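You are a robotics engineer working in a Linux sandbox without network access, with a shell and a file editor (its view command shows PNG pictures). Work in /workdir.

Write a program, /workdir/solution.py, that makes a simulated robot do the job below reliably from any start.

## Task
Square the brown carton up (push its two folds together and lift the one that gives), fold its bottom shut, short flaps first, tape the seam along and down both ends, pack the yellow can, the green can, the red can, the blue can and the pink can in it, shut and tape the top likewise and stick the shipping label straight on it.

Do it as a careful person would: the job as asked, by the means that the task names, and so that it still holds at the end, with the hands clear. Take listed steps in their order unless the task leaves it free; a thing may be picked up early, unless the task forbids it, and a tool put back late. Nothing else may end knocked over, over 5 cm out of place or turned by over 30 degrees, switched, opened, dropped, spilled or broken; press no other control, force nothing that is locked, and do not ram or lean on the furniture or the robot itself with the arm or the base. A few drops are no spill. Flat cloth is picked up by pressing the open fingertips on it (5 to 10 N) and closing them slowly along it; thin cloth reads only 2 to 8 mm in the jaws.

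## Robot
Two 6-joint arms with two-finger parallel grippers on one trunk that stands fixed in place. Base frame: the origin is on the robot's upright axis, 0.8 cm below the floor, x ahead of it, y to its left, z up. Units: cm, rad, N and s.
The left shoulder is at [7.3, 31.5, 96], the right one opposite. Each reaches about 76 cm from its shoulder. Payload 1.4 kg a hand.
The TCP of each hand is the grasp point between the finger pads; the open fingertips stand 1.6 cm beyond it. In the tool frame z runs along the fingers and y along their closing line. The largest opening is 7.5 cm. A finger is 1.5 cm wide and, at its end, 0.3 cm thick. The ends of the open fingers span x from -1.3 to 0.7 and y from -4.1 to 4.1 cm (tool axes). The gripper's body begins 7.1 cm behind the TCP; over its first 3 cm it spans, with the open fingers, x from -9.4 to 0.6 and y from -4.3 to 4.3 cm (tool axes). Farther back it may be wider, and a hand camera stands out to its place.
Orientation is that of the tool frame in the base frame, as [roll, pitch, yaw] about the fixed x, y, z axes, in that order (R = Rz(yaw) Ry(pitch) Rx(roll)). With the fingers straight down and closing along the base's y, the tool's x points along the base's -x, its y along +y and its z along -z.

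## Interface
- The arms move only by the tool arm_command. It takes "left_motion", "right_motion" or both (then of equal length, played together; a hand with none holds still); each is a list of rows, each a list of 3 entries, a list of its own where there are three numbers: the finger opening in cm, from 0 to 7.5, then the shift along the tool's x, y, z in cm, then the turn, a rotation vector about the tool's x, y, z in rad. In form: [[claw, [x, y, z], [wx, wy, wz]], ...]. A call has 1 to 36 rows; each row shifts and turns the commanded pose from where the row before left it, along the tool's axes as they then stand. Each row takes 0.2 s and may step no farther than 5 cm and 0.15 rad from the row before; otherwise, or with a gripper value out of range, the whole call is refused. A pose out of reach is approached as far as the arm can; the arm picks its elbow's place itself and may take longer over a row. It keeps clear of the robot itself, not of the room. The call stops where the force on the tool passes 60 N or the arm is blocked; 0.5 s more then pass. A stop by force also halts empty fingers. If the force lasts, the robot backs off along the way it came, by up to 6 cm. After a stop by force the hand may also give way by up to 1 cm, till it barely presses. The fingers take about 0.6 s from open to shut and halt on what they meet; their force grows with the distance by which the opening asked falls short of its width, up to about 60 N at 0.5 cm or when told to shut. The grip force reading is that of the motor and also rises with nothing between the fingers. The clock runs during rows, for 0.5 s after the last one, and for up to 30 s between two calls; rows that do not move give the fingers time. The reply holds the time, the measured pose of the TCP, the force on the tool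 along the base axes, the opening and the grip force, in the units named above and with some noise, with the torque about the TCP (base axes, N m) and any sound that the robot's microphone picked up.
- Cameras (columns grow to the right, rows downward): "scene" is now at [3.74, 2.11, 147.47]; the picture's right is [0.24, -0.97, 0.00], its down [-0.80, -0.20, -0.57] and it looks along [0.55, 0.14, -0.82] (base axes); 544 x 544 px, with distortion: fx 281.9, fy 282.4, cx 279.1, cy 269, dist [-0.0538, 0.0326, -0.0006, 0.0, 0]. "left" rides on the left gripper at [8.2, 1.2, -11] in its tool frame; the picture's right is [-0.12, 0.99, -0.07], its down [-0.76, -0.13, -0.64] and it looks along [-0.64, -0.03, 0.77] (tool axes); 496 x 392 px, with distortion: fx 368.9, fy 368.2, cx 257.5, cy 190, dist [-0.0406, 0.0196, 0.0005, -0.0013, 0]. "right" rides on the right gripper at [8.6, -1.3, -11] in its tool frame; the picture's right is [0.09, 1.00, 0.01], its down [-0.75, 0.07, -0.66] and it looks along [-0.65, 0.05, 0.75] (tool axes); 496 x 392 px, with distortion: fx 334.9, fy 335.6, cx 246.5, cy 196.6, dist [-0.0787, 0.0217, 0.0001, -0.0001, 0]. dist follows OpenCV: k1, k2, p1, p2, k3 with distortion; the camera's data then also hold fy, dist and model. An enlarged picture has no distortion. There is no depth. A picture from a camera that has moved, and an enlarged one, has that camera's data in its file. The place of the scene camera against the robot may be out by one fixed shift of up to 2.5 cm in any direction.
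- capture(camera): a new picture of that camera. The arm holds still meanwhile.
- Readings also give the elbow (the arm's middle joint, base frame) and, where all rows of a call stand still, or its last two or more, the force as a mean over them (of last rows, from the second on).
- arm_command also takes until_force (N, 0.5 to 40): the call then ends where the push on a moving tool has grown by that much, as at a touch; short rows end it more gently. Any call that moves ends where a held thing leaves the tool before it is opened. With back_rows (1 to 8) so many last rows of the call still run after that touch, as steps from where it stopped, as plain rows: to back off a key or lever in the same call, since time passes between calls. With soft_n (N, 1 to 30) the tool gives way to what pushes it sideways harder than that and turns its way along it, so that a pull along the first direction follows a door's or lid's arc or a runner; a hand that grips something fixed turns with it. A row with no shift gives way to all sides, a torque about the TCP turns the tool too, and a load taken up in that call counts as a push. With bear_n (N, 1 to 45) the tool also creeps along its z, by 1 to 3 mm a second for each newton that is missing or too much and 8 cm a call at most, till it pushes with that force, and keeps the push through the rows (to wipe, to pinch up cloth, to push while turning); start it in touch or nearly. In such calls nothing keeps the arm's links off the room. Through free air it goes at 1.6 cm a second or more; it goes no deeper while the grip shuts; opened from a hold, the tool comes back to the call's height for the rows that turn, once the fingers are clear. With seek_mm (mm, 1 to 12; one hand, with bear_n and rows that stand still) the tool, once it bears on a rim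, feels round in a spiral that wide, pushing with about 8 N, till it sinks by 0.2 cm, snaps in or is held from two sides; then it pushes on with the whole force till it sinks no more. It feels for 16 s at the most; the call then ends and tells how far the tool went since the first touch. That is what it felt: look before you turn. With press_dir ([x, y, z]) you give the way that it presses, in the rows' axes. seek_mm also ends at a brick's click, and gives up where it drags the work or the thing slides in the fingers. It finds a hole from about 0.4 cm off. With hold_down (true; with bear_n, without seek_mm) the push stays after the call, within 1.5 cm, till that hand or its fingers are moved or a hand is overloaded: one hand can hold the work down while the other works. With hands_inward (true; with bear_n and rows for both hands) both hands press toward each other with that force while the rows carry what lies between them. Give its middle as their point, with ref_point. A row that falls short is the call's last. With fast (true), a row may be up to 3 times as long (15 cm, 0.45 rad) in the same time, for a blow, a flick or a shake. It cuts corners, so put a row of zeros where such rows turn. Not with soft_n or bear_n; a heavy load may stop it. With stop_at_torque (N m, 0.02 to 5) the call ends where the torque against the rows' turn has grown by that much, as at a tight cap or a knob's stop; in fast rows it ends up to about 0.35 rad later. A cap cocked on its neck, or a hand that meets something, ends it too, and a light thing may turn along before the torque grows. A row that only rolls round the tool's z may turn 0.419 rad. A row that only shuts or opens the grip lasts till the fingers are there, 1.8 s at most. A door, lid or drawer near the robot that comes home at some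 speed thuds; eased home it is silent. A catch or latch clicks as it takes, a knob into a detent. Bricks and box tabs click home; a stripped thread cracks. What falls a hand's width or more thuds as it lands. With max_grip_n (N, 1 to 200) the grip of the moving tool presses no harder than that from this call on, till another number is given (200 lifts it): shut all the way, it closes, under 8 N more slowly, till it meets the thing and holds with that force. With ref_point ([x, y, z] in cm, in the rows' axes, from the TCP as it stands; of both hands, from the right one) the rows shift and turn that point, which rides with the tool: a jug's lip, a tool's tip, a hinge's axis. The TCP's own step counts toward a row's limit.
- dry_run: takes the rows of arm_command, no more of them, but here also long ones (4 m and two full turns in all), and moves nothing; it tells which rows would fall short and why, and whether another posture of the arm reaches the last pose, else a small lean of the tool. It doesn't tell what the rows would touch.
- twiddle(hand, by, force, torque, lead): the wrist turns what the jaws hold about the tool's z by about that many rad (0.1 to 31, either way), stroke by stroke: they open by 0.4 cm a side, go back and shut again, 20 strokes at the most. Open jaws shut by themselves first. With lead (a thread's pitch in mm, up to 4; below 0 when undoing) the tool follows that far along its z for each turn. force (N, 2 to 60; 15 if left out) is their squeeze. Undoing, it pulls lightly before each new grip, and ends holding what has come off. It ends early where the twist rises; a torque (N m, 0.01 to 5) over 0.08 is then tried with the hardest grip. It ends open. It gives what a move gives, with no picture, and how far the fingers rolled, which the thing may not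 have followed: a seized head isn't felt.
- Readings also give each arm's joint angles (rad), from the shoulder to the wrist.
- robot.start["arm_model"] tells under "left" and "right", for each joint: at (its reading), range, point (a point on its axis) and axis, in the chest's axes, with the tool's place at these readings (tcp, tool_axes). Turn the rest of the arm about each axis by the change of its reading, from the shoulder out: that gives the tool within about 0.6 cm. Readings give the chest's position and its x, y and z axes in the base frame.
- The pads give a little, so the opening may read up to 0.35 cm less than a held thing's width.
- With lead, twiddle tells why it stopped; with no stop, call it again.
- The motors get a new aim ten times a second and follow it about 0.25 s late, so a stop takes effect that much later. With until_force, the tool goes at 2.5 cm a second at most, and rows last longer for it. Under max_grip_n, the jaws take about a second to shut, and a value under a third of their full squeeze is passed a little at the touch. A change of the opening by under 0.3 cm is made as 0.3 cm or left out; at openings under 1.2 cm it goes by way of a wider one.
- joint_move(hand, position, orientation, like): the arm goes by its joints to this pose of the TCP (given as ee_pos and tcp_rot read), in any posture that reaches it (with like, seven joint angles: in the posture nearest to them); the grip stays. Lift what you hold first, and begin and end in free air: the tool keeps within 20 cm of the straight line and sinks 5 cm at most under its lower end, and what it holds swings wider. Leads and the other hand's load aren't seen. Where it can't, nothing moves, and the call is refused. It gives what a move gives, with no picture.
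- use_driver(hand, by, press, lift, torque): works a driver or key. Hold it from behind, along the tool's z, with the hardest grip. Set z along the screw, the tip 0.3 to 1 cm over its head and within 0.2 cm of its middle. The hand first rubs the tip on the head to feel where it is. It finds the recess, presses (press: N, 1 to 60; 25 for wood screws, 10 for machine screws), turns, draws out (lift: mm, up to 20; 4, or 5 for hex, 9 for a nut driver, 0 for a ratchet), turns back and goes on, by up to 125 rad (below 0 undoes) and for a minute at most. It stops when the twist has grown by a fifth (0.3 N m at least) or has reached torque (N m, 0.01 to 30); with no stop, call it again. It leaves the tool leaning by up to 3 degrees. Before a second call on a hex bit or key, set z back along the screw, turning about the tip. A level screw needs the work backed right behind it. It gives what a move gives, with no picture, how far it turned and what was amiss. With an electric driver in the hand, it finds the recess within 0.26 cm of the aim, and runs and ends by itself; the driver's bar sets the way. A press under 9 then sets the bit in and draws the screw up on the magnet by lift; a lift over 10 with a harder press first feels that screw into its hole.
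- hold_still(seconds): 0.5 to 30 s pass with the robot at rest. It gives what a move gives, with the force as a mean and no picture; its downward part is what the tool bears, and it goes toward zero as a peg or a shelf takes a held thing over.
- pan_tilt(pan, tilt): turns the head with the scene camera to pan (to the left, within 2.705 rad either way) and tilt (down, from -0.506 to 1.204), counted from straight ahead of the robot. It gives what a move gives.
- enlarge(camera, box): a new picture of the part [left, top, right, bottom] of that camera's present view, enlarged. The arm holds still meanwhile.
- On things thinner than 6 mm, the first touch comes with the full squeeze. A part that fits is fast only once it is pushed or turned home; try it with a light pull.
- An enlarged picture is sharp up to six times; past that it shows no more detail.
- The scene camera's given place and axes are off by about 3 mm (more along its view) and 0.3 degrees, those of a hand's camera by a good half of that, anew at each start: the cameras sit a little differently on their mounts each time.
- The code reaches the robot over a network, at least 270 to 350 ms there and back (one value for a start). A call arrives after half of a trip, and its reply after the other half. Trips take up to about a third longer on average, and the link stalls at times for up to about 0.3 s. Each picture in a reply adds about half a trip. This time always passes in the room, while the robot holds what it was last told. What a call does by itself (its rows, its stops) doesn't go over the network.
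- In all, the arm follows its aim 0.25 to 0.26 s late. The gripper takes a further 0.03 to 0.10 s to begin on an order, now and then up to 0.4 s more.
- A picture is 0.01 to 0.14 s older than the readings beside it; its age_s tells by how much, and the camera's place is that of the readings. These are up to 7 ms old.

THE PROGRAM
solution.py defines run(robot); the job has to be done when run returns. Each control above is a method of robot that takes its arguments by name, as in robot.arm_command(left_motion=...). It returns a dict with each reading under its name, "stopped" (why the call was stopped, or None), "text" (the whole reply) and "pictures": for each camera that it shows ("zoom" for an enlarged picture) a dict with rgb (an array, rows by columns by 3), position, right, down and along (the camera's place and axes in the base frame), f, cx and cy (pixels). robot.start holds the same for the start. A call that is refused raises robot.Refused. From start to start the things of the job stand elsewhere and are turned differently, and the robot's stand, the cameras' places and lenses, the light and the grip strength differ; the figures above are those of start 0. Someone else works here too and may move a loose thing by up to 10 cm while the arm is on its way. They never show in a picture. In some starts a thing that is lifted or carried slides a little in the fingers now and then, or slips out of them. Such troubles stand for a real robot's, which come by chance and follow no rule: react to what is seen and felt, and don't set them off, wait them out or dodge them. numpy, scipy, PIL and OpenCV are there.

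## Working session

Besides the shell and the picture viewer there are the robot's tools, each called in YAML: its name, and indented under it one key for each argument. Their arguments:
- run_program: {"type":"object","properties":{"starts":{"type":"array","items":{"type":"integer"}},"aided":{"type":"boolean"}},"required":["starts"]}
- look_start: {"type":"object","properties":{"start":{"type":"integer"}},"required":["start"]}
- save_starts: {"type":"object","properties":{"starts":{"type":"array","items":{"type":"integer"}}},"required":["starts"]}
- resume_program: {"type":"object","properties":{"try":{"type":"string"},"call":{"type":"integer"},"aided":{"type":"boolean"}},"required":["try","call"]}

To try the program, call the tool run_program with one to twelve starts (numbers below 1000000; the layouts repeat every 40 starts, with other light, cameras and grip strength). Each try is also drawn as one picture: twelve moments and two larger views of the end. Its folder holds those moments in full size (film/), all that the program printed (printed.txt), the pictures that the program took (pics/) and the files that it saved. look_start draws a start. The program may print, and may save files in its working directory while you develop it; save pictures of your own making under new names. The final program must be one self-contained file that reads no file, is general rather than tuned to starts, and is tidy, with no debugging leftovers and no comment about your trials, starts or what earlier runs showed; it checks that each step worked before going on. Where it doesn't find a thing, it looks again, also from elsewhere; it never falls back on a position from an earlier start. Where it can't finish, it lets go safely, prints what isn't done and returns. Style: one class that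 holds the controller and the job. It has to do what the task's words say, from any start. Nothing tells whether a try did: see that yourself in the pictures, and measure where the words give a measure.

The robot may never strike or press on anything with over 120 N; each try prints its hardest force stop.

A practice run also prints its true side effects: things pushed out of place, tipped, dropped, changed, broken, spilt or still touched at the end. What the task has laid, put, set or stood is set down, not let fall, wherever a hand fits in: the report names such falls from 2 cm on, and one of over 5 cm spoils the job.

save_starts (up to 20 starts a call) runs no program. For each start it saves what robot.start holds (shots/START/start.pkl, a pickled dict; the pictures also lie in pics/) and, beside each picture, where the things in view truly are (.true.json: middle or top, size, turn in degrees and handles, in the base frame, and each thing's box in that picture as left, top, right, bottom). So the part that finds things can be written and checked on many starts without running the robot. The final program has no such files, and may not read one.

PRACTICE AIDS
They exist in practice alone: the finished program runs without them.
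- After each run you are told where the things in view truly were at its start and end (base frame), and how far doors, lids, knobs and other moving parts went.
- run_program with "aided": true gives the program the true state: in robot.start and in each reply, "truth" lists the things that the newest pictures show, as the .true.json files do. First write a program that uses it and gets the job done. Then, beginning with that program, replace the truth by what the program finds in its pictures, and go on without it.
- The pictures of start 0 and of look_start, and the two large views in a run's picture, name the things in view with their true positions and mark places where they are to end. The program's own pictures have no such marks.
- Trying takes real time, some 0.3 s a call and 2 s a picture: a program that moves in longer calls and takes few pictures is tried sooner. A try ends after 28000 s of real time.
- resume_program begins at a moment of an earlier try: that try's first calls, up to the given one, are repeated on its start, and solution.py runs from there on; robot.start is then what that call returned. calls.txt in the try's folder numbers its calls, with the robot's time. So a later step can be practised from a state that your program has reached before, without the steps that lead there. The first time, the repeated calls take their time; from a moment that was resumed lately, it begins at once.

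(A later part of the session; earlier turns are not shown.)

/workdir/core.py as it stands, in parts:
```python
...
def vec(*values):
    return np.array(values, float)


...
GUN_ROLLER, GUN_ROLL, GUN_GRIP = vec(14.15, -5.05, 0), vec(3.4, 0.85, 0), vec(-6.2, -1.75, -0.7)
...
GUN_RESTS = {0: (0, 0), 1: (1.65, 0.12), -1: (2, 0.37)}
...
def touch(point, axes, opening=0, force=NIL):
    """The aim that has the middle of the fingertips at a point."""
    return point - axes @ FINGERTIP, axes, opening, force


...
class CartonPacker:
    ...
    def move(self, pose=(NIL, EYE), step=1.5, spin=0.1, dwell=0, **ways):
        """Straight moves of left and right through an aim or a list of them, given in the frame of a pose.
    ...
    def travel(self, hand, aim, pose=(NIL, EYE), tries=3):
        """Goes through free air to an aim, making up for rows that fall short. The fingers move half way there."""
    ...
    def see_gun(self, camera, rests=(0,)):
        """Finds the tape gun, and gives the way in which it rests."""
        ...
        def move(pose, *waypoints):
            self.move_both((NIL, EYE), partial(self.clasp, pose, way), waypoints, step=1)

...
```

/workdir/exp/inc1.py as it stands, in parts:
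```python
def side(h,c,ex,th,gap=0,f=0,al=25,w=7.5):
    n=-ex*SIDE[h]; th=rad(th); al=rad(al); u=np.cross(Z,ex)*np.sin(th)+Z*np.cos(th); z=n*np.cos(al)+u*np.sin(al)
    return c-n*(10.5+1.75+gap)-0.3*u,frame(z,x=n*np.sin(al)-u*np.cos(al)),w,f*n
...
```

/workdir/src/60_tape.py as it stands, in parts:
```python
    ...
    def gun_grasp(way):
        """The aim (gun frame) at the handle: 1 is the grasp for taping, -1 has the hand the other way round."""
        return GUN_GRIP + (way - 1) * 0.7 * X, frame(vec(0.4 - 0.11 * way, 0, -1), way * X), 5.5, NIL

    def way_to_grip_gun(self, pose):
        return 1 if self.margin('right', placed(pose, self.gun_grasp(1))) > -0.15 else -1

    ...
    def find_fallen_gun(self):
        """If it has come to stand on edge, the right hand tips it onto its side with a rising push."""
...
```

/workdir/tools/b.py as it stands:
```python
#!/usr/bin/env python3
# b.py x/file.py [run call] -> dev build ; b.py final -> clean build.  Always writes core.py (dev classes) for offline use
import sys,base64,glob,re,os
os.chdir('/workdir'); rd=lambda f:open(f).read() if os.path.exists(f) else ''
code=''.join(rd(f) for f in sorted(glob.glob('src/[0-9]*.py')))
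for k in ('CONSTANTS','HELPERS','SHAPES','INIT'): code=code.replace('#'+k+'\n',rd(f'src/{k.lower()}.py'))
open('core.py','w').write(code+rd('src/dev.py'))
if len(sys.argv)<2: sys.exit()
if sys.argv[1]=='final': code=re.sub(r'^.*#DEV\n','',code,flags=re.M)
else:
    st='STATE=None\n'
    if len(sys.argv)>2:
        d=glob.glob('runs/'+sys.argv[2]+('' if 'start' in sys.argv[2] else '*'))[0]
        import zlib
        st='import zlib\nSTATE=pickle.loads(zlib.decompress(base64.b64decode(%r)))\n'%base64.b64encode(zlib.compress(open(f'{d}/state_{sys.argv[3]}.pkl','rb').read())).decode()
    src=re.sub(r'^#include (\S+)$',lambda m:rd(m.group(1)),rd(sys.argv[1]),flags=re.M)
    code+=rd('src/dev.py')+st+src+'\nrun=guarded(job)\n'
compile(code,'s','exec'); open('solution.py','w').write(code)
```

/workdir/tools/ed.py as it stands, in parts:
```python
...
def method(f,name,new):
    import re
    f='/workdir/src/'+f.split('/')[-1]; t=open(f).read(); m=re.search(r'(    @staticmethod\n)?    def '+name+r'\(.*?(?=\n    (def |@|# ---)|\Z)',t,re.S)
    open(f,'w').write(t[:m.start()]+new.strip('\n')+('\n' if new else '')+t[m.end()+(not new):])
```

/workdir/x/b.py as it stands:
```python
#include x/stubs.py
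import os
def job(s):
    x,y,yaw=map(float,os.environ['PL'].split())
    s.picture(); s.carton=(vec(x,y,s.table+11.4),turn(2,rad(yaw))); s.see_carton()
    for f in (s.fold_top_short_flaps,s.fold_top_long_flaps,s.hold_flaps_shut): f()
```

```bash
cd /workdir && ls src && wc -l src/* && cat src/60_tape.py
```

```text
00_head.py
10_motion.py
20_calib.py
30_eyes.py
40_cans.py
50_square.py
55_fold.py
60_tape.py
70_label.py
90_run.py
constants.py
dev.py
helpers.py
init.py
shapes.py
   195 src/00_head.py
   247 src/10_motion.py
   182 src/20_calib.py
   250 src/30_eyes.py
   191 src/40_cans.py
   190 src/50_square.py
   277 src/55_fold.py
   189 src/60_tape.py
    92 src/70_label.py
   124 src/90_run.py
    38 src/constants.py
    70 src/dev.py
    82 src/helpers.py
     5 src/init.py
   104 src/shapes.py
  2236 total

    # ------------------------------------------------------------------ taping

    @staticmethod
    def gun_grasp(way):
        """The aim (gun frame) at the handle: 1 is the grasp for taping, -1 has the hand the other way round."""
        return GUN_GRIP + (way - 1) * 0.7 * X, frame(vec(0.4 - 0.11 * way, 0, -1), way * X), 5.5, NIL

    def way_to_grip_gun(self, pose):
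        return 1 if self.margin('right', placed(pose, self.gun_grasp(1))) > -0.15 else -1

    def room_for_gun(self, pose):
        """How far it would lie from the other things and from the table's edge."""
        balls = pose[0] + GUN_BALLS[:, :3] @ pose[1].T, GUN_BALLS[:, 3]
        return min(3, *self.gaps(balls, 'table', *GUN_PARTS).values(), *[self.inside_table(p) - 2 for p in balls[0]])

    def lay_gun_aside(self):
        """Lays it well to the right of the work, pointing the way that suits taping."""
        def cost(pose):
            return (norm(pose[0] - self.gun[0]) + 1.5 * pose[0][1] - 30 * self.room_for_gun(pose)
                    + 300 * max(0.25 - self.margin('right', placed(pose, self.gun_grasp(1))), 0))

        self.grip_gun(self.way_to_grip_gun(self.gun))
        places = product(range(28, 50, 3), range(-46, -29, 3), (-80, -95))
        self.put_gun_down(min(((vec(x, y, self.gun[0][2]), turn(2, rad(yaw))) for x, y, yaw in places), key=cost))
        self.gun_aside = True

    def put_gun_back(self):
        """Lays it where it was found, or just beside that if the carton stands too close."""
        p, axes = home = self.gun_home or self.gun
        for slack in (3.7, 3.8, 4.2):
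            if norm(self.gun[0] - p) > slack or self.gun[1][:, 0] @ axes[:, 0] < np.cos(rad(15)):
                self.grip_gun(self.way_to_grip_gun(home))
                poses = [(vec(p[0], p[1] - shift, self.gun[0][2]), axes) for shift in (0, 0.7, 1.4, 2.1)]
                self.put_gun_down(max(poses, key=lambda pose: min(self.room_for_gun(pose), 0.7)))

    def put_gun_away(self):
        if not self.held['right']:
            self.take_gun()
        self.put_gun_down(self.gun if self.gun_aside else self.gun_home)

    def find_fallen_gun(self):
        """If it has come to stand on edge, the right hand tips it onto its side with a rising push."""
        for _ in range(4):
            way = self.see_gun(None, GUN_RESTS)
            if not way:
                return
            axes = self.gun_grasp(self.way_to_grip_gun(self.gun))[1]
            above, *push = (touch(vec(GUN_ROLL[0], way * y, z), axes, 0)
                            for y, z in ((-4.5, 12), (-4.5, 4), (-3, 4), (1, 7.5), (6, 7.5), (6, 12)))
            self.travel('right', above, self.gun)
            self.move(self.gun, 0.8, right=push)
        raise RuntimeError('the tape gun stays on edge')

    def take_gun(self):
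        if self.way_to_grip_gun(self.gun) < 0:
            self.lay_gun_aside()
        self.grip_gun(1)

    def crowding(self, aim):
        """By how much the right hand comes too close to the trunk."""
        return np.clip(2.3 - self.gaps(self.balls_at('right', changed(aim, opening=5.5)))[0], 0, 3.2)

    def grip_gun(self, way):
        """Lifts it by its handle. Near the trunk, the hand leans, and comes and goes aslant."""
        p, axes, opening, _ = grasp = self.gun_grasp(way)
        for _ in range(4):
            before = self.gun
            lean = turn(0, self.crowding(placed(before, grasp)) / 8 * before[1][1, 0])
            aim, away = (p, lean @ axes, opening, NIL), before[1] @ lean @ lean @ Z
            self.travel('right', changed(aim, 9 * lean @ Z), self.gun)
            self.see_gun('right')
            if apart(self.gun, before) < 2 and self.aim['right'][2] == opening:
                self.gun_home = self.gun_home or self.gun
                self.move(self.gun, 2, right=[changed(aim, 5 * lean @ Z), aim])
                self.grip(0, 'right')
                if 1.5 < self.opening('right') < 3.2:
                    self.hold_gun_at(p, axes)
                    for part in GUN_PARTS:
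                        del self.obstacles[part]
                    self.nudge('right', 12 * away)
                    return
                self.grip(opening, 'right')
                self.nudge('right', 9 * away)
        raise RuntimeError('the tape gun could not be gripped')

    def hold_gun_at(self, p, axes):
        """Notes the tool's pose in the gun's frame."""
        self.held['right'] = {'name': 'tape gun', 'grasp': (p, axes, 0, NIL), 'tip': (GUN_ROLLER - p) @ axes,
                              'weight': 4.5, 'middle': (vec(2, -0.5, 0) - p) @ axes,
                              'balls': np.c_[(GUN_BALLS[:, :3] - p) @ axes, GUN_BALLS[:, 3]]}

    def see_gun_in_hand(self):
        """Notes how far the gun has pivoted between the fingers, which takes its roller off the seam."""
        def shape(x, eye):
            return gun_shape(placed(self.pose('right'), (*undone((p, turn(1, x[3]) @ axes)), 0, NIL)))[:4]

        self.travel('right', self.roller_at(14.5, 6, 12), self.carton)
        (p, axes, _, _), roller = self.held['right']['grasp'], self.tip('right')
        self.held['right'] = None
        guesses = [np.r_[roller, pivot] for pivot in (0, -0.15, 0.15)]
        numbers, share = self.match(self.picture(at=roller, half=14), shape, guesses, 0, np.diag([0, 0, 0, 0.1]))
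        self.log('pivot', deg(numbers[3]), share)  #DEV
        self.hold_gun_at(p, turn(1, numbers[3] * (share > 0.78)) @ axes)

    def put_gun_down(self, pose):
        grasp = self.held['right']['grasp']
        self.gun = pose[0] + self.crowding(placed(pose, grasp)) * X, pose[1]
        self.travel('right', changed(grasp, 11 * Z), self.gun)
        self.move(self.gun, right=changed(grasp, 1.5 * Z))
        self.move(self.gun, 0.5, right=changed(grasp, 0.3 * Z))
        self.held['right'] = None
        self.move(self.gun, right=grasp, dwell=2)
        self.grip(5, 'right')
        self.nudge('right', 9 * Z)
        self.see_gun('right')
        if apart(self.gun, self.gun_home) < 1.3:
            self.gun_home = None

    def roller_at(self, x, z, lean, along=0, up=0):
        """The aim (carton frame) with the roller over the seam and the handle leaning toward the robot."""
        axes = turn(1, -rad(lean)) @ np.c_[-Z, X, -Y]
        aim = placed((vec(x, 0, z) - axes @ GUN_ROLLER, axes), self.held['right']['grasp'])
        return changed(aim, force=vec(along, 0, up))

    def roll(self, *waypoints, step=0.5, dwell=0):
        """Moves the gun while the left hand leans against its push, and gives the roller's x and z."""
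        hold, along = self.aim['left'], self.carton[1][:, 0]
        aims = [placed(self.carton, self.roller_at(*waypoint)) for waypoint in waypoints]
        n = len(self.sounds)  #DEV
        self.move(step=step, dwell=dwell, right=aims,
                  left=[changed(hold, force=hold[3] * Z - along * (aim[3] @ along)) for aim in aims])
        x, y, z = (self.tip('right') - self.carton[0]) @ self.carton[1]
        self.log('roll', vec(*waypoints[-1]), 'at', vec(x, y, z), 'F', (self.push('right') @ self.carton[1]).round(), 'lean', round(deg(np.arcsin((self.pose('right')[1] @ self.held['right']['grasp'][1].T)[2, 1]))), 'rips', self.sounds[n:].count('rip'))  #DEV
        return x, z

    @staticmethod
    def across_seam(height, opening, force=0):
        """The left hand's aim with one fingertip on each long flap, at the near end."""
        return touch(vec(-6.5, 0, height + 0.2), frame(0.3 * X - Z, -X), opening, -force * Z)

    def hold_flaps_shut(self):
        self.approach(left=lambda: self.across_seam(8.5, 7.5))
        self.move(self.carton, 1, dwell=3, left=[self.across_seam(*waypoint) for waypoint in (
            (7, 7.5), (3.6, 7.5), (2, 6.3, 4), (1, 5.7, 8), (0, 5.5, 24), (0, 3, 24))])
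        self.expect('the long flaps do not go down', 'left')

    def tape_seam(self):
        """With the flaps held shut: up the far end, along the seam and down the near end, feeling for both edges."""
        def beside_seam(height, force=0):
            return touch(vec(-2, 6.3, height + 0.2), self.long_fork('left', 90)[1], 0, -force * Z)

        self.flaps[:] = 90
        self.see_carton()
        self.travel('right', self.roller_at(14.5, 3, 12), self.carton)
        self.sounds = ''
        self.move(self.carton, right=[self.roller_at(14, -6, 8), self.roller_at(12.4, -6, 8)])
        wall = self.roll((11.5, -6, 8, -6), dwell=2)[0]
        x = wall = self.roll((wall, -5, 8, -5, 1), (wall, -1.5, 14, -4.5, 1), step=0.4)[0]
        for height in np.arange(-1.1, 4, 0.35):
            x, top = self.roll((wall, height, 14, -4.5 if x > wall - 0.3 else -2.5, 0.7), step=0.2)
            if x < wall - 1:
                break
        self.sounds += 'edge '
        top = self.roll((wall - 1.2, top + 0.1, 14))[1]
        self.roll((wall - 1.2, top - 0.1, 14, 0, -5.5))
        top = self.roll((wall - 5.5, top, 3, -1, -6))[1]
        self.move(left=[changed(self.aim['left']), changed(self.aim['left'], self.carton[1] @ vec(-2, 2, 2.5))])
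        self.move(self.carton, left=[changed(beside_seam(3), vec(-4, 1, 0)), beside_seam(3), beside_seam(0),
                                     beside_seam(0, 20)])
        self.snap('hold2', self.carton[0], 16)  #DEV
        top = self.roll((0, top, 20, -1, -6), (-7, top, 38, -1, -6), (-9.5, top, 43, -1, -4.5), step=0.6)[1]
        for place in np.arange(-10.2, -16, -0.5):
            x, z = self.roll((place, top, 45, -0.5, np.interp(place, (-11.7, -10.7), (-2.7, -4))), step=0.25)
            if z < top - 0.7:
                break
        x = self.roll((x, top - 1.5, 50, 0, -1), (x, top - 1.7, 54, 4, -1), step=0.4)[0]
        self.sounds += 'edge '
        self.cut_tape(*self.roll((x, top - 6.2, 54, 4.5, -1.5), step=0.4))
        self.move(self.carton, left=[beside_seam(0), beside_seam(7)])
        self.log('sounds', self.sounds)  #DEV
        if not re.search(WHOLE_STRIP, self.sounds):
            raise RuntimeError('the tape did not run from end to end')

    def cut_tape(self, x, z):
        """Tips the blade onto the tape, and takes the gun off the carton."""
        self.roll((x, z, 40, 5), (x - 0.5, z - 0.3, 28, 5), dwell=1)
        self.roll((x - 3, z, 30), (x - 3.5, 7, 30), step=1.5)
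        self.snap('cut', self.carton[0], 16)  #DEV
```

```bash
cd /workdir && cat src/90_run.py && cat x/t.py && cat tools/gt.sh
```

```text
    # ------------------------------------------------------------------ the job

    def on_bench(self, x, y, yaw):
        """A pose of the standing carton, near the place of work."""
        return vec(self.bench[0] + x, self.bench[1] + y, self.carton[0][2]), turn(2, rad(yaw))

    def let_go(self):
        """Eases off, puts back what the hands carry, and takes them out of the way."""
        with suppress(RuntimeError):
            self.move(**{hand: (*self.pose(hand), self.aim[hand][2], NIL) for hand in HANDS})
        hands = sorted(HANDS, key=lambda hand: -self.tip(hand)[2])
        for hand in hands:
            with suppress(RuntimeError):
                self.grip(0 if self.held[hand] else np.clip(self.opening(hand) + 1.5, 3, 7.5), hand)
                self.nudge(hand, np.clip(self.table + 29 - self.tip(hand)[2], 0, 12) * Z)
            self.take_over(hand, self.aim[hand][2], True)
        for hand in hands:
            name = self.held[hand]['name'] if self.held[hand] else ''
            if name == 'tape gun':
                self.put_gun_down(self.gun)
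            elif name.endswith('can'):
                self.travel(hand, changed(self.held[hand]['from'], 11 * Z, 0))
                self.set_can_down(hand, name.split()[0], self.held[hand]['from'], 7.5)
                self.nudge(hand, 7 * Z)
            self.park(hand)

    def attempt(self, step, *arguments, tries=3):
        """Runs a step; where it fails, lets go, looks at everything again and begins the step anew."""
        for left in range(tries)[::-1]:
            try:
                self.save(step.__name__ + ' ' + ' '.join(a for a in arguments if isinstance(a, str)))  #DEV
                return step(*arguments)
            except RuntimeError as trouble:
                self.log('TROUBLE', trouble)  #DEV
                if not left:
                    raise
                print(f'Trying again: {trouble}.')
            self.let_go()
            self.see_flaps()
            if 'gun roll' not in self.obstacles:
                self.find_fallen_gun()
            for colour in SLOTS:
                if colour not in self.packed and colour not in self.obstacles:
                    self.see_can(colour, None, any_lean=True)

    def lay_carton_open(self):
        if self.shear < 5:
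            self.make_room()
        self.save('room')  #DEV
        self.open_carton()

    def square_up(self):
        self.attempt(self.lay_carton_open, tries=7)
        self.attempt(self.stand_carton_up)
        self.attempt(self.true_carton_up)

    def fold_bottom_long_flaps(self):
        self.turn_carton(self.on_bench(-0.5, -1, -16))
        self.fold_first_bottom_long_flap()
        self.fold_last_long_flap()

    def shut_bottom(self):
        self.attempt(self.fold_bottom_short_flaps)
        self.attempt(self.fold_bottom_long_flaps)

    def lay_strip(self):
        self.take_gun()
        self.see_gun_in_hand()
        self.hold_flaps_shut()
        self.tape_seam()

    def tape(self):
        self.attempt(self.lay_strip)
        self.attempt(self.put_gun_away)

    def pack_cans(self):
        self.attempt(self.turn_carton, self.on_bench(*PACKING_PLACE))
        for colour in SLOTS:
            self.attempt(self.pack_can, colour, tries=4)

    def shut_top(self):
        if self.flaps[2] < CREASED:
            self.slide_carton(self.on_bench(-1.3, 5.5, 7))
            self.splay_long_flaps()
            self.save('splayed')  #DEV
            self.fold_top_short_flaps()
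            self.save('shorts')  #DEV
            self.fold_first_top_long_flap()
            self.save('long')  #DEV
        self.slide_carton(self.on_bench(0.5, 0, -16))
        self.fold_last_long_flap()

    def stick_label(self):
        self.attempt(self.lay_label)
        self.attempt(self.press_label, tries=2)

    def steps(self):
        def attempts(step):
            return lambda: self.attempt(step)

        return {'measuring the arms': self.calibrate, 'finding the things': self.survey,
                'squaring the carton up': self.square_up, 'folding its bottom shut': self.shut_bottom,
                'taping the bottom': self.tape, 'turning the carton over': attempts(self.turn_carton_over),
                'packing the cans': self.pack_cans, 'folding the top shut': attempts(self.shut_top),
                'taping the top': self.tape, 'putting the tape gun back': attempts(self.put_gun_back),
                'sticking the label on': self.stick_label}

    def work(self):
        steps = self.steps()
        try:
            for name in list(steps):
                steps[name]()
                del steps[name]
            print('The carton is packed, taped and labelled.')
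        except (RuntimeError, self.robot.Refused) as trouble:
            print(f'Stopped: {trouble}. Not done: {", ".join(steps)}.')
            self.log('FAILED |', trouble)  #DEV
            with suppress(RuntimeError, self.robot.Refused):
                self.let_go()


def run(robot):
    CartonPacker(robot).work()
def job(s):
    s.find_fallen_gun()
    s.attempt(s.put_gun_away)
    s.snap('end')
#!/bin/bash
cd /workdir; grep -v "spill\|LEANT" runs/$1/log.txt | cut -c1-110; python3 - <<F
import json,glob
last=None
for f in sorted(glob.glob('runs/$1/truth_*.json')):
    for t in json.load(open(f)):
        if 'gun' in t['name']:
            x=[v for k,v in t.items() if k in('centre','yaw','tilt')]
            if x!=last: print(f[-8:],x)
            last=x
F
```

```bash
cd /workdir && cat src/constants.py src/helpers.py src/10_motion.py && grep -n "def gun_shape" -A28 src/shapes.py && grep -n "def see_gun(" -A32 src/30_eyes.py
```

```text
# Looks, against the colour of the table: least and most hue, saturation and brightness
LOOKS = {'card': ((8, 0.24, -1), (46, 2, 9)), 'tape': ((16, 0.5, -1), (42, 2, 9)),
         'yellow': ((37, 0.33, -1), (72, 2, 9)), 'green': ((90, 0.16, -1), (170, 2, 9)),
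         'red': ((-14, 0.35, -1), (21, 2, 9)), 'blue': ((195, 0.2, -1), (255, 2, 9)),
         'pink': ((-65, 0.13, -1), (0, 0.6, 9)), 'black': ((-99, -1, -1), (999, 2, 0.7)),
         'white': ((-99, -1, 0.7), (999, 0.25, 9)), 'any': ((-99, -1, -1), (999, 2, 9))}
USUAL_TABLE = 74

# The carton. Its frame has x along the seam and lies in the middle of the upper rim; while the carton is
# flat or on its side, it lies on the table under the middle of the lower long wall.
LENGTH, WIDTH, HEIGHT, FLAP, BOARD = 21.2, 15.2, 11.1, 7.5, 0.37
LEVER = 5.7  # from a flap's hinge to the finger that folds it
CREASED = 30  # the least angle at which a flap rests that has been folded
SPRINGING = (75, 60, 45, 30)  # the angles by which a finger follows a flap back up

# The cans. A can's frame lies in its top, with z along its axis.
# Their places in the carton: x and y, and the heading, tilt and lean that keep the hand off the flaps
SLOTS = {'yellow': (6.8, -3.6, 180, 44, 11), 'green': (-0.2, -3.6, 180, -3, 11), 'red': (-7, -3.6, 180, -3, 11),
         'blue': (3.9, 3.9, 90, 3, 0), 'pink': (-3.9, 3.9, 90, 3, 0)}
PACKING_PLACE = -3, 9, -18  # the carton's x, y and yaw against the place of work
CAN_TILTS = (0, 15, 30, 45, 55, 63, 90, 110, 125, 135, -45, -55, -63, -90)  # of the fingers against a can's axis
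# Radius and depth, as shares of a can's, of the rings between its pale and its painted bands
CAN_RINGS = vec((1, 0.9), (1, 0.84), (1, 0.81), (1, 0.635), (1, 0.235), (1, 0.17), (0.85, 0.04), (0.85, 0))

# The tape gun. Its frame lies in its middle, with x along the handle toward the roll.
GUN_ROLLER, GUN_ROLL, GUN_GRIP = vec(14.15, -5.05, 0), vec(3.4, 0.85, 0), vec(-6.2, -1.75, -0.7)
GUN_PARTS = {'gun handle': (vec(-9.05, -1.75, 0), vec(6.15, 1, 1.6)), 'gun roll': (GUN_ROLL, vec(5.1, 5.1, 2.9)),
             'gun nose': (vec(11.5, -3.5, 0), vec(3.8, 2.8, 2.9))}
GUN_BALLS = np.array([(-14, -1.75, 0, 1.6), (-11, -1.75, 0, 1.6), (13, -4, 0, 3), (9.5, -3, 0, 3)]
                     + [(3.4 + 3 * np.cos(a), 0.85 + 3 * np.sin(a), 0, 3) for a in np.arange(6) * np.pi / 3])
# The ways in which it rests, in quarter turns about the handle from lying on its side, with its rise and pitch
GUN_RESTS = {0: (0, 0), 1: (1.65, 0.12), -1: (2, 0.37)}
# What is heard of a whole strip, with the carton's edges marked: tape rips off the roll, and snaps where it ends
WHOLE_STRIP = r'rip rip edge (rip ){6,}edge rip .*snap'

# The shipping label. Its frame lies in its middle, with x from the free end toward the feeder.
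LABEL, FEEDER, FEEDER_MIDDLE = vec(11.4, 7.6, 0), vec(10.8, 11.8, 7.5), vec(2.95, 0, -3.75)


def plan_view(picture, middle, axes, half, density):
    """The picture laid on the plane of the first two axes; columns run along the first, rows along the second."""
    a, b = (np.arange(-round(h * density), round(h * density) + 1) / density for h in half)
    pixels = project(picture, middle + a[None, :, None] * axes[:, 0] + b[:, None, None] * axes[:, 1])
    return cv2.remap(picture['rgb'], pixels.astype(np.float32), None, cv2.INTER_LINEAR)


def opened(mask, size):
    """The mask without what is thinner than size."""
    disc = cv2.getStructuringElement(cv2.MORPH_ELLIPSE, (size, size))
    return cv2.morphologyEx(mask.astype(np.uint8), cv2.MORPH_OPEN, disc)


def blobs(mask):
    """The pixels of each connected part of a mask, the largest first."""
    count, parts, stats, _ = cv2.connectedComponentsWithStats(mask.astype(np.uint8))
    return [np.argwhere(parts == i)[:, ::-1] for i in sorted(range(1, count), key=lambda i: -stats[i, 4])]


def yaw_of(pose):
    return np.arctan2(pose[1][1, 0], pose[1][0, 0])


def pose_of(numbers):
    return numbers[:3], turn(2, numbers[3])


def stands(pose):
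    return pose[1][2, 2] > 0.5


def between(a, b, t):
    """The pose part of the way from one pose to another."""
    return a[0] + (b[0] - a[0]) * t, a[1] @ rotation(rotvec_of(a[1].T @ b[1]) * t)


def apart(a, b):
    """How far two poses are from each other; a turn counts as it moves a point 10 cm out."""
    return norm(a[0] - b[0]) + 10 * norm(a[1][:, 0] - b[1][:, 0])


def placed(pose, aim):
    """An aim given in the frame of a pose."""
    return pose[0] + pose[1] @ aim[0], pose[1] @ aim[1], aim[2], pose[1] @ aim[3]


def undone(pose):
    """The base frame as seen from a pose."""
    return -pose[0] @ pose[1], pose[1].T


def changed(aim, shift=NIL, opening=None, force=NIL):
    return aim[0] + shift, aim[1], aim[2] if opening is None else opening, force


def pressing(aim, force):
    return changed(aim, force=-force * Z)


def touch(point, axes, opening=0, force=NIL):
    """The aim that has the middle of the fingertips at a point."""
    return point - axes @ FINGERTIP, axes, opening, force


def downward(heading, tilt):
    """Tool axes with the camera toward a heading, and the fingers down and tilted away from it."""
    return turn(2, heading) @ turn(1, rad(tilt)) @ frame(-Z, X)


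def on_flap(out, ahead, angle, radius, force=0, opening=0, tilt=20, shift=NIL):
    """The aim (carton frame) with the outer finger's tip on the outer face of the flap on the side out.

    The hand tilts outward; along the hinge the fingers lean by ahead, with the camera behind them.
    They close once the flap has passed under the inner one.
    """
    opening *= angle + tilt < 120
    hinge = out * LENGTH / 2 - 0.3 * Z if out[0] else out * WIDTH / 2
    flap, hand = (rotation(np.cross(out, Z) * rad(a)) for a in (angle, -tilt))
    point = hinge + flap @ (radius * Z + 0.2 * out) - hand @ out * opening / 2 + shift
    return touch(point, frame(hand @ -Z + ahead, -ahead), opening, -force * flap @ out)

    # ------------------------------------------------------------------ readings

    def call(self, name, **arguments):
        reply = getattr(self.robot, name)(**arguments)
        self.reading.update(reply)
        self.sounds += ''.join(sound + ' ' for sound in re.findall(r'\b(rip|snap)\b', reply['text']))
        return reply

    def opening(self, hand):
        return self.reading[hand + '_opening']

    def read_pose(self, hand):
        return (vec(*self.reading[hand + '_ee_pos']),
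                Rotation.from_euler('xyz', self.reading[hand + '_tcp_rot']).as_matrix())

    def joint_error(self, hand, q):
        """What the joints' readings lack: zero errors, sag and play."""
        neck, axes = links(ARMS[hand], q)[3]
        lever = jacobian(ARMS[hand], q, neck + axes @ vec(1, 0, 6))[2]
        return self.joint_offset[hand] - JOINT_SAG * lever - JOINT_PLAY * self.last_way[hand]

    def joints(self, hand):
        q = inverse(ARMS[hand], *self.read_pose(hand))[0]
        return q + self.joint_error(hand, q)

    def pose(self, hand):
        return forward(self.arm[hand], self.joints(hand))

    def tip(self, hand, pose=None):
        """The point that works: between the fingertips, or on the thing held."""
        p, axes = (pose or self.pose(hand))[:2]
        return p + axes @ (self.held[hand]['tip'] if self.held[hand] else FINGERTIP)

    def lag(self, hand):
        """Where the working point is, seen from where it is meant to be."""
        return self.tip(hand) - self.tip(hand, self.aim[hand])

    # ------------------------------------------------------------------ motion

    def take_over(self, hand, opening, reset=False):
        """Goes on from where the hand is. The robot does so after a stop; else it has to be reset."""
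        self.commanded[hand] = self.read_pose(hand)
        if reset:
            with suppress(self.robot.Refused):
                self.call('joint_move', hand=hand, position=self.reading[hand + '_ee_pos'],
                          orientation=self.reading[hand + '_tcp_rot'])
        self.posture[hand] = self.joints(hand)
        self.aim[hand] = (*self.pose(hand), float(np.clip(opening, 0, 7.5)), NIL)

    def within_reach(self, hand, aim):
        """The aim, leant a little about its working point if the arm would hardly reach it otherwise."""
        def leant(spin):
            return tip + rotation(spin) @ (aim[0] - tip), rotation(spin) @ aim[1], *aim[2:]

        tip, lean = self.tip(hand, aim), NIL
        for _ in range(6):
            margin = self.margin(hand, leant(lean))
            if margin > 0.09:
                break
            slope = vec(*[self.margin(hand, leant(lean + 0.01 * axis)) - margin for axis in EYE]) / 0.01
            lean = lean + slope * (0.1 - margin) / (slope @ slope + 1e-6)
            lean = lean / max(norm(lean) / 0.4, 1)
        self.leant = max(getattr(self, 'leant', 0), deg(norm(lean)))  #DEV
        return leant(lean)

    def lead(self, hand, aim):
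        """The pose to command so that the soft joints reach the aim against friction, load and force."""
        p, axes, _, force = self.within_reach(hand, aim)
        q = np.clip(inverse(self.arm[hand], p, axes)[0], JOINT_LOW, JOINT_HIGH)
        friction = vec(4.5, 0.39 * norm((p - axes @ WRIST_TO_TCP - ARMS[hand][1])[:2]), 10, 8, 7, 7) / 1000
        self.last_way[hand] = np.clip(self.last_way[hand] + 2 * (q - self.posture[hand]) / friction, -1, 1)
        self.posture[hand], self.aim[hand] = q, aim
        torque = force @ jacobian(self.arm[hand], q, self.tip(hand, aim))
        if self.held[hand]:
            torque += self.held[hand]['weight'] * jacobian(self.arm[hand], q, p + axes @ self.held[hand]['middle'])[2]
        q = q - self.joint_error(hand, q) + friction * self.last_way[hand] + torque / JOINT_STIFFNESS
        q[2] = max(q[2], 0.3)
        return forward(ARMS[hand], np.clip(q, JOINT_LOW + 0.02, JOINT_HIGH - 0.02))

    def rows_for(self, aims):
        """Rows of arm_command that take the hands on to their next aims."""
        steps = {}
        for hand, aim in aims.items():
            p, axes = self.commanded[hand]
            self.commanded[hand] = new = self.lead(hand, aim)
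            steps[hand] = (float(aim[2]), (new[0] - p) @ axes, rotvec_of(axes.T @ new[1]))
        n = 1 + int(max(max(norm(shift) / 4.9, norm(spin) / 0.148) for _, shift, spin in steps.values()))
        return [{hand: [opening, (shift @ rotation(spin * i / n) / n).tolist(), (spin / n).tolist()]
                 for hand, (opening, shift, spin) in steps.items()} for i in range(n)]

    def play(self, paths):
        """Runs lists of closely spaced aims, one list a hand."""
        aims = [dict(zip(paths, step)) for step in zip(*paths.values())]
        rows, done = [], 0
        while rows or done < len(aims):
            while done < len(aims) and len(rows) < 36:
                rows += [(done, row) for row in self.rows_for(aims[done])]
                done += 1
            batch, rows = rows[:36], rows[36:]
            reply = self.call('arm_command', **{h + '_motion': [row[h] for _, row in batch] for h in paths})
            trouble = reply['stopped'] or ('out of reach' if 'out of reach' in reply['text'] else None)
            if trouble:
                loss = re.search(r'row (\d+) \((\w+) hand\): the held thing left', trouble)
                for hand in paths:
                    self.take_over(hand, batch[0][1][hand][0], not loss)
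                if not loss:
                    raise RuntimeError(f'a move failed: {trouble}')
                if self.held[loss[2]]:
                    name, self.held[loss[2]] = self.held[loss[2]]['name'], None
                    raise RuntimeError(f'the {name} slipped out of the hand')
                rows, done = [], min(batch[min(int(loss[1]), len(batch)) - 1][0] + 1, len(aims) - 1)

    def move(self, pose=(NIL, EYE), step=1.5, spin=0.1, dwell=0, **ways):
        """Straight moves of left and right through an aim or a list of them, given in the frame of a pose.

        Step and spin are the most for a row; dwell is a number of rows at rest after the move.
        """
        ways = {hand: [self.aim[hand]] + [placed(pose, aim) for aim in (way if isinstance(way, list) else [way])]
                for hand, way in ways.items()}
        paths = {hand: [] for hand in ways}
        for k in range(1, max(map(len, ways.values()))):
            legs = {hand: (way[min(k, len(way)) - 1], way[min(k, len(way) - 1)]) for hand, way in ways.items()}
            n = 1 + int(max(max(norm(b[0] - a[0]) / step, norm(rotvec_of(a[1].T @ b[1])) / spin,
                                norm(b[3] - a[3]) / 3) for a, b in legs.values()) - 1e-6)
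            for hand, (a, b) in legs.items():
                paths[hand] += [(*between(a, b, t), b[2], a[3] + (b[3] - a[3]) * t) for t in np.arange(1, n + 1) / n]
        self.play({hand: path + path[-1:] * dwell for hand, path in paths.items()})

    def move_both(self, pose, aim_of, waypoints, **options):
        """Both hands through aim_of(hand, *waypoint)."""
        self.move(pose, **{hand: [aim_of(hand, *w) for w in waypoints] for hand in HANDS}, **options)

    def expect(self, trouble, *hands, within=2.2):
        """Fails if something has kept a hand from its aim."""
        self.log('expect', trouble, *[self.lag(hand).round(1) for hand in hands])  #DEV
        if any(norm(self.lag(hand)) > within for hand in hands):
            self.snap('trouble', self.carton[0])  #DEV
            raise RuntimeError(trouble)

    def catch_up(self):
        """Leads both hands on along the table by as much as they trail, till they are where they were meant to be."""
        goals = {hand: self.tip(hand, self.aim[hand]) for hand in HANDS}
        for _ in range(3):
            short = {hand: (goals[hand] - self.tip(hand)) * LEVEL for hand in HANDS}
            self.log('short', *[v.round(1) for v in short.values()])  #DEV
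            if max(map(norm, short.values())) < 0.8:
                break
            self.move(step=0.7, **{hand: changed(aim, short[hand], force=aim[3]) for hand, aim in self.aim.items()})

    def nudge(self, hand, shift, step=1.5):
        self.move(step=step, **{hand: changed(self.aim[hand], shift)})

    def grip(self, opening, *hands):
        self.move(dwell=2, **{hand: changed(self.aim[hand], opening=opening) for hand in hands})

    def margin(self, hand, *aims):
        """How far the joints stay from their limits in all of the aims."""
        return min(inverse(self.arm[hand], *aim[:2])[1] for aim in aims)

    def balls_at(self, hand, *aims):
        """Middles and radii of balls that cover the arm in all of the aims."""
        postures = np.array([inverse(self.arm[hand], *aim[:2])[0] for aim in aims])
        points, radii = arm_balls(self.arm[hand], postures, hand_balls(aims[0][2]))
        return points.reshape(-1, 3), np.tile(radii, len(aims))

    def gaps(self, balls, *ignored):
        """The gap between some balls and each obstacle."""
        return {name: (box_gap(balls[0], box) - balls[1]).min()
                for name, box in [*self.obstacles.items(), *enumerate(TRUNK)] if name not in ignored}

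    def clearance(self, hand, postures, opening):
        """Least gap from the arm and its load to the other arm, the trunk and the obstacles.

        The wrist also has to stay ahead of the shoulder, or the arm would swing round.
        """
        def balls(h, w):
            return np.vstack([hand_balls(w)] + ([self.held[h]['balls']] if self.held[h] else []))

        other, postures = OTHER[hand], np.atleast_2d(postures)
        (shoulder, upper), _, _, (neck, _), _ = links(self.arm[hand], postures)
        points, radii = arm_balls(self.arm[hand], postures, balls(hand, opening))
        others, their_radii = arm_balls(self.arm[other], self.posture[other][None], balls(other, self.aim[other][2]))
        gap = (norm(points[:, :, None] - others[0], axis=-1) - their_radii).min(-1) - 1
        for box in TRUNK + list(self.obstacles.values()):
            gap = np.minimum(gap, box_gap(points, box))
        return np.minimum((gap - radii).min(1), np.cross(neck - shoulder, upper[:, :, 1])[:, 2] - 6)

    def route(self, hand, start, goal, opening):
        """Postures that lead from start to goal round the obstacles."""
        def distance(a, b):
            return norm((a - b) * JOINT_LEVER, axis=-1)

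        def free(a, b):
            q = np.linspace(a, b, int(distance(a, b) / 2) + 2)
            needed = np.minimum(ends[0] + 0.15 * distance(q, start), ends[1] + 0.15 * distance(q, goal)) - 0.2
            return (self.clearance(hand, q, opening) > np.minimum(2.5, needed)).all()

        ends = self.clearance(hand, [start, goal], opening)
        if free(start, goal):
            return [start, goal]
        random = np.random.default_rng(int(self.reading['t']))
        trees, found = ([[start]], [[goal]]), []
        for i in range(2000):
            q = start + (goal - start) * random.uniform(-0.1, 1.1)
            q = q + random.normal(size=6) * random.uniform(2, 12 + i / 40) / JOINT_LEVER
            q = np.clip(q, JOINT_LOW + vec(0.1, 0.1, 0.5, 0.1, 0.1, 0.1), JOINT_HIGH - 0.1)
            if self.clearance(hand, q, opening)[0] < 2.5:
                continue
            grown = []
            for tree in trees:
                for path in tree[:1] + sorted(tree[1:], key=lambda branch: distance(branch[-1], q))[:1]:
                    if free(path[-1], q):
                        tree.append(path + [q])
                        grown.append(tree[-1])
                        break
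            if len(grown) == 2:
                found.append(np.array(grown[0] + grown[1][-2::-1]))
            if found and i > 80:
                return min(found, key=lambda way: distance(way[1:], way[:-1]).sum())
        raise RuntimeError(f'the {hand} arm finds no free way')

    def travel(self, hand, aim, pose=(NIL, EYE), tries=3):
        """Goes through free air to an aim, making up for rows that fall short. The fingers move half way there."""
        goal, margin = inverse(self.arm[hand], *self.within_reach(hand, placed(pose, aim))[:2])
        if margin < 0:
            raise RuntimeError(f'the {hand} arm does not reach')
        before = self.aim[hand][2]
        way = self.route(hand, self.posture[hand], goal, max(aim[2], before))
        poses = []
        for a, b in zip(way, way[1:]):
            p, axes = forward(self.arm[hand], np.linspace(a, b, 21))
            spins = rotvec_of(axes[:-1].transpose(0, 2, 1) @ axes[1:])
            n = 1 + int(20 * max(norm(np.diff(p, axis=0), axis=1).max() / 4.3, norm(spins, axis=1).max() / 0.13))
            poses += zip(*forward(self.arm[hand], np.linspace(a, b, n + 1)[1:]))
        try:
            self.play({hand: [(*stop, before if i < len(poses) // 2 else aim[2], NIL) for i, stop in enumerate(poses)]})
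        except RuntimeError as trouble:
            if 'out of reach' not in str(trouble) or tries == 1 and norm(self.pose(hand)[0] - poses[-1][0]) > 1.5:
                raise
            if tries > 1:
                self.travel(hand, aim, pose, tries - 1)

    def park(self, *hands):
        for hand in hands:
            if norm(self.posture[hand] - PARKED) > 0.1:
                self.travel(hand, (*forward(self.arm[hand], PARKED), 0 if self.held[hand] else 7.5, NIL))
55:def gun_shape(pose, rest=0):
56-    rise, pitch = GUN_RESTS[rest]
57-    pose = pose[0] + rise * Z, pose[1] @ turn(1, -pitch) @ turn(0, rest * np.pi / 2)
58-    roll, roller = drum((5.35, -2.4), (5.35, 2.4)), drum((1.2, -2.4), (1.2, 2.4))
59-    run = np.array([(x, y, z) for x, y in ((8, 3.6), (13.1, -5.6)) for z in (-2.4, 2.4)])
60-    middle, half = GUN_PARTS['gun handle']
61-    return laid(pose, [(GUN_ROLLER + roller, None), (run, 'tape'), (GUN_ROLLER + roller[24:], 'black'),
62-                       (GUN_ROLL + roll, 'tape'), (corners((middle, EYE, half)), 'red'),
63-                       (GUN_ROLL + roll[24:], 'tape'), (GUN_ROLL + drum((3.7, 2.4)), 'red')])
64-
65-
66-def label_shape(pose):
67-    """The feeder and the label."""
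68-    return laid(pose, [(corners((FEEDER_MIDDLE, EYE, FEEDER / 2)), 'black'), (corners((NIL, EYE, LABEL / 2)), 'white')])
69-
70-
71-def likeness(tints, look):
72-    """From -1 to 1, how much each pixel has a look; a dark one tells little of a colour."""
73-    least, most = LOOKS[look]
74-    margin = np.clip((np.minimum(tints - least, most - tints) / (4, 0.07, 0.12)).min(2), -1, 1)
75-    return np.float32(margin if look == 'black' else margin * np.clip(tints[..., 2] / 0.4, 0, 1) ** 2)
76-
77-
78-def around(guess, reach, step):
79-    """The guess, and copies of it with its first two numbers spread over a disc."""
80-    line = np.arange(-reach, reach + 0.1, step)
81-    return [guess] + [np.r_[guess[:2] + shift, guess[2:]] for shift in product(line, line) if norm(shift) <= reach]
82-
83-
190:    def see_gun(self, camera, rests=(0,)):
191-        """Finds the tape gun, and gives the way in which it rests."""
192-        guesses = [x for rest in rests for x in turned(np.r_[self.gun[0], yaw_of(self.gun), rest], range(0, 360, 15))]
193-        numbers = self.locate('tape gun', 'tape', lambda x, eye: gun_shape(pose_of(x), x[4]), guesses,
194-                              np.diag([1, 1, 0, 0.1, 0]), camera)
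195-        self.gun = p, axes = pose_of(numbers)
196-        self.obstacles |= {part: (p + axes @ middle, axes, half) for part, (middle, half) in GUN_PARTS.items()}
197-        return numbers[4]
198-
199-    def see_label(self, camera='scene'):
200-        guesses = turned(np.r_[self.label[0], yaw_of(self.label)], range(0, 360, 15))
201-        self.label = pose_of(self.locate('label on its feeder', 'black', lambda x, eye: label_shape(pose_of(x)),
202-                                         guesses, np.diag([1, 1, 0, 0.15]), camera))
203-        self.obstacles['feeder'] = box_round(label_shape(self.label), self.label[1])
204-
205-    def label_lies_at(self, pose, within):
206-        numbers, share = self.match(self.picture(at=pose[0], half=14), lambda x, eye: label_shape(pose_of(x))[1:],
207-                                    [np.r_[pose[0], yaw_of(pose)]], 0, np.diag([1, 1, 0, 0.15]))
208-        self.seen('label', numbers, share)  #DEV
209-        return share > 0.6 and apart(pose_of(numbers), pose) < within
210-
211-    def find_table_outline(self):
212-        """The hull of the plain, table-coloured parts of the overview."""
213-        view = plan_view(self.overview, vec(55, 0, self.table), EYE, (40, 85), 2).astype(np.float32)
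214-        shade = np.log((cv2.GaussianBlur(view, (0, 0), 1) + 10) / (self.white + 10))
215-        change = cv2.morphologyEx(shade, cv2.MORPH_GRADIENT, np.ones((3, 3))).max(2)
216-        plain = opened((change < 0.1) & (np.ptp(shade, axis=2) < 0.25) & (shade.mean(2) > -0.55), 5)
217-        parts = [pixels / 2 + vec(15, -85) for pixels in blobs(plain)]
218-        parts = [part for part in parts if (abs(part - vec(52, 0)) < vec(14, 40)).all(1).sum() > 20]
219-        self.table_outline = cv2.convexHull(np.vstack(parts).astype(np.float32))
220-
221-    def inside_table(self, point):
222-        return cv2.pointPolygonTest(self.table_outline, (float(point[0]), float(point[1])), True)
```

```bash
cd /workdir && python3 - <<'E'
import sys; sys.path.insert(0,'tools'); from ed import *
method('src/60_tape.py','find_fallen_gun','''    def find_fallen_gun(self):
        """If it has come to stand on edge, a finger on top of the roll tips it onto its side."""
        for _ in range(4):
            way = self.see_gun(None, GUN_RESTS)
            if not way:
                return
            axes = self.gun_grasp(self.way_to_grip_gun(self.gun))[1]
            above, *pull = (touch(vec(GUN_ROLL[0], way * y, z), axes, 0, -force * Z) for y, z, force in (
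                (0.4, 12, 0), (0.4, 7.7, 0), (0.4, 7.7, 9), (3, 7.9, 9), (6, 7.3, 9), (9, 6, 4), (7, 12, 0)))
            self.travel('right', above, self.gun)
            self.move(self.gun, 0.8, right=pull)
        raise RuntimeError('the tape gun stays on edge')
''')
E
python3 tools/b.py x/t.py 134_start401 292
```

```text
(no output)
```

resume_program:
  try: "134_start401"
  call: 292
  aided: true

```text
start 401: the program ran to its end; ended at 673 s after 41 calls; force stops 0; side effects: none; picture: runs/137_start401/film.png
truly, at the start (base frame, cm): brown carton middle [36.1, 5.3, 74.5], turned -75.0 degrees; yellow can middle [44.6, 42.0, 78.8], turned 10.0 degrees; brown carton inside top [31.3, 4.0, 82.2], turned -75.0 degrees; green can middle [54.4, 36.8, 78.8], turned 45.0 degrees; red can middle [36.0, 34.3, 78.8], turned -176.0 degrees; blue can middle [57.5, 14.4, 78.8], turned 140.0 degrees; pink can middle [21.4, 27.6, 78.8], turned -117.0 degrees; shipping label middle [55.8, -27.5, 81.9], turned -105.0 degrees; brown carton front bottom flap middle [27.0, 2.9, 74.5], turned to 0.0 degrees (shut 90.0, open 0.0); brown carton left bottom flap middle [26.6, 5.9, 75.2], turned to 0.0 degrees (shut 90.0, open 0.0); brown carton back bottom flap middle [30.9, -11.6, 75.5], turned to 0.0 degrees (shut 90.0, open 0.0); brown carton left wall middle [35.3, 8.2, 75.2], turned to 2.0 degrees (shut 90.0, open 0.0); brown carton back wall middle [39.9, -9.2, 75.5], turned to 178.0 degrees (shut 90.0, open 0.0); brown carton left top flap middle [44.0, 10.5, 75.2], turned to 0.0 degrees (shut 90.0, open 0.0); brown carton front top flap middle [45.1, 7.7, 74.5], turned to 0.0 degrees (shut 90.0, open 0.0); brown carton back top flap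 middle [49.0, -6.8, 75.5], turned to 0.0 degrees (shut 90.0, open 0.0)
truly, at the end (base frame, cm): brown carton middle [39.0, -7.7, 87.5], turned -12.0 degrees; yellow can middle [44.6, 42.0, 78.8], turned 10.0 degrees; brown carton inside top [40.6, -0.2, 92.5], turned -12.0 degrees; green can middle [49.4, 52.1, 78.8], turned 65.0 degrees; red can middle [29.5, 39.7, 78.8], turned 164.0 degrees; blue can middle [39.5, 51.7, 78.8], turned 114.0 degrees; pink can middle [21.4, 27.6, 78.8], turned -117.0 degrees; shipping label middle [55.8, -27.5, 81.9], turned -105.0 degrees; red tape gun middle [24.6, -34.8, 77.3], turned -63.0 degrees; brown carton front top flap middle [39.0, -7.7, 78.1], turned to 1.0 degrees (shut 90.0, open 0.0); brown carton front bottom flap middle [39.8, -4.0, 93.1], turned to 90.4 degrees (shut 90.0, open 0.0); brown carton left top flap middle [30.4, 2.0, 78.5], turned to -1.2 degrees (shut 90.0, open 0.0); brown carton left wall middle [30.5, 2.0, 87.5], turned to 87.4 degrees (shut 90.0, open 0.0); brown carton left bottom flap middle [34.1, 1.0, 92.5], turned to 93.2 degrees (shut 90.0, open 0.0); label feeder middle [58.3, -28.1, 78.1], turned -105.0 degrees; brown carton right bottom flap middle [47.7, -1.6, 92.4], turned to 93.9 degrees (shut 90.0, open 0.0)
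truly, parts that move: brown carton front bottom flap turns from 90 (shut) to 0 (open) degrees: 0 at the start, 0 to 90.4 on the way, 90.4 at the end; brown carton left bottom flap turns from 90 (shut) to 0 (open) degrees: 0 at the start, 0 to 93.2 on the way, 93.2 at the end; brown carton back bottom flap turns from 90 (shut) to 0 (open) degrees: 0 at the start, 0 to 90.4 on the way, 90.4 at the end; brown carton left wall turns from 90 (shut) to 0 (open) degrees: 2 at the start, 2 to 87.4 on the way, 87.4 at the end; brown carton back wall turns from 90 (shut) to 0 (open) degrees: 178 at the start, 92.6 to 178 on the way, 92.6 at the end; brown carton left top flap turns from 90 (shut) to 0 (open) degrees: 0 at the start, -1.2 to 0 on the way, -1.2 at the end; brown carton front top flap turns from 90 (shut) to 0 (open) degrees: 0 at the start, 0 to 1 on the way, 1 at the end; brown carton back top flap turns from 90 (shut) to 0 (open) degrees: 0 at the start, 0 to 0 on the way, 0 at the end
Trying again: a move failed: out of reach.
Trying again: a move failed: out of reach.
```

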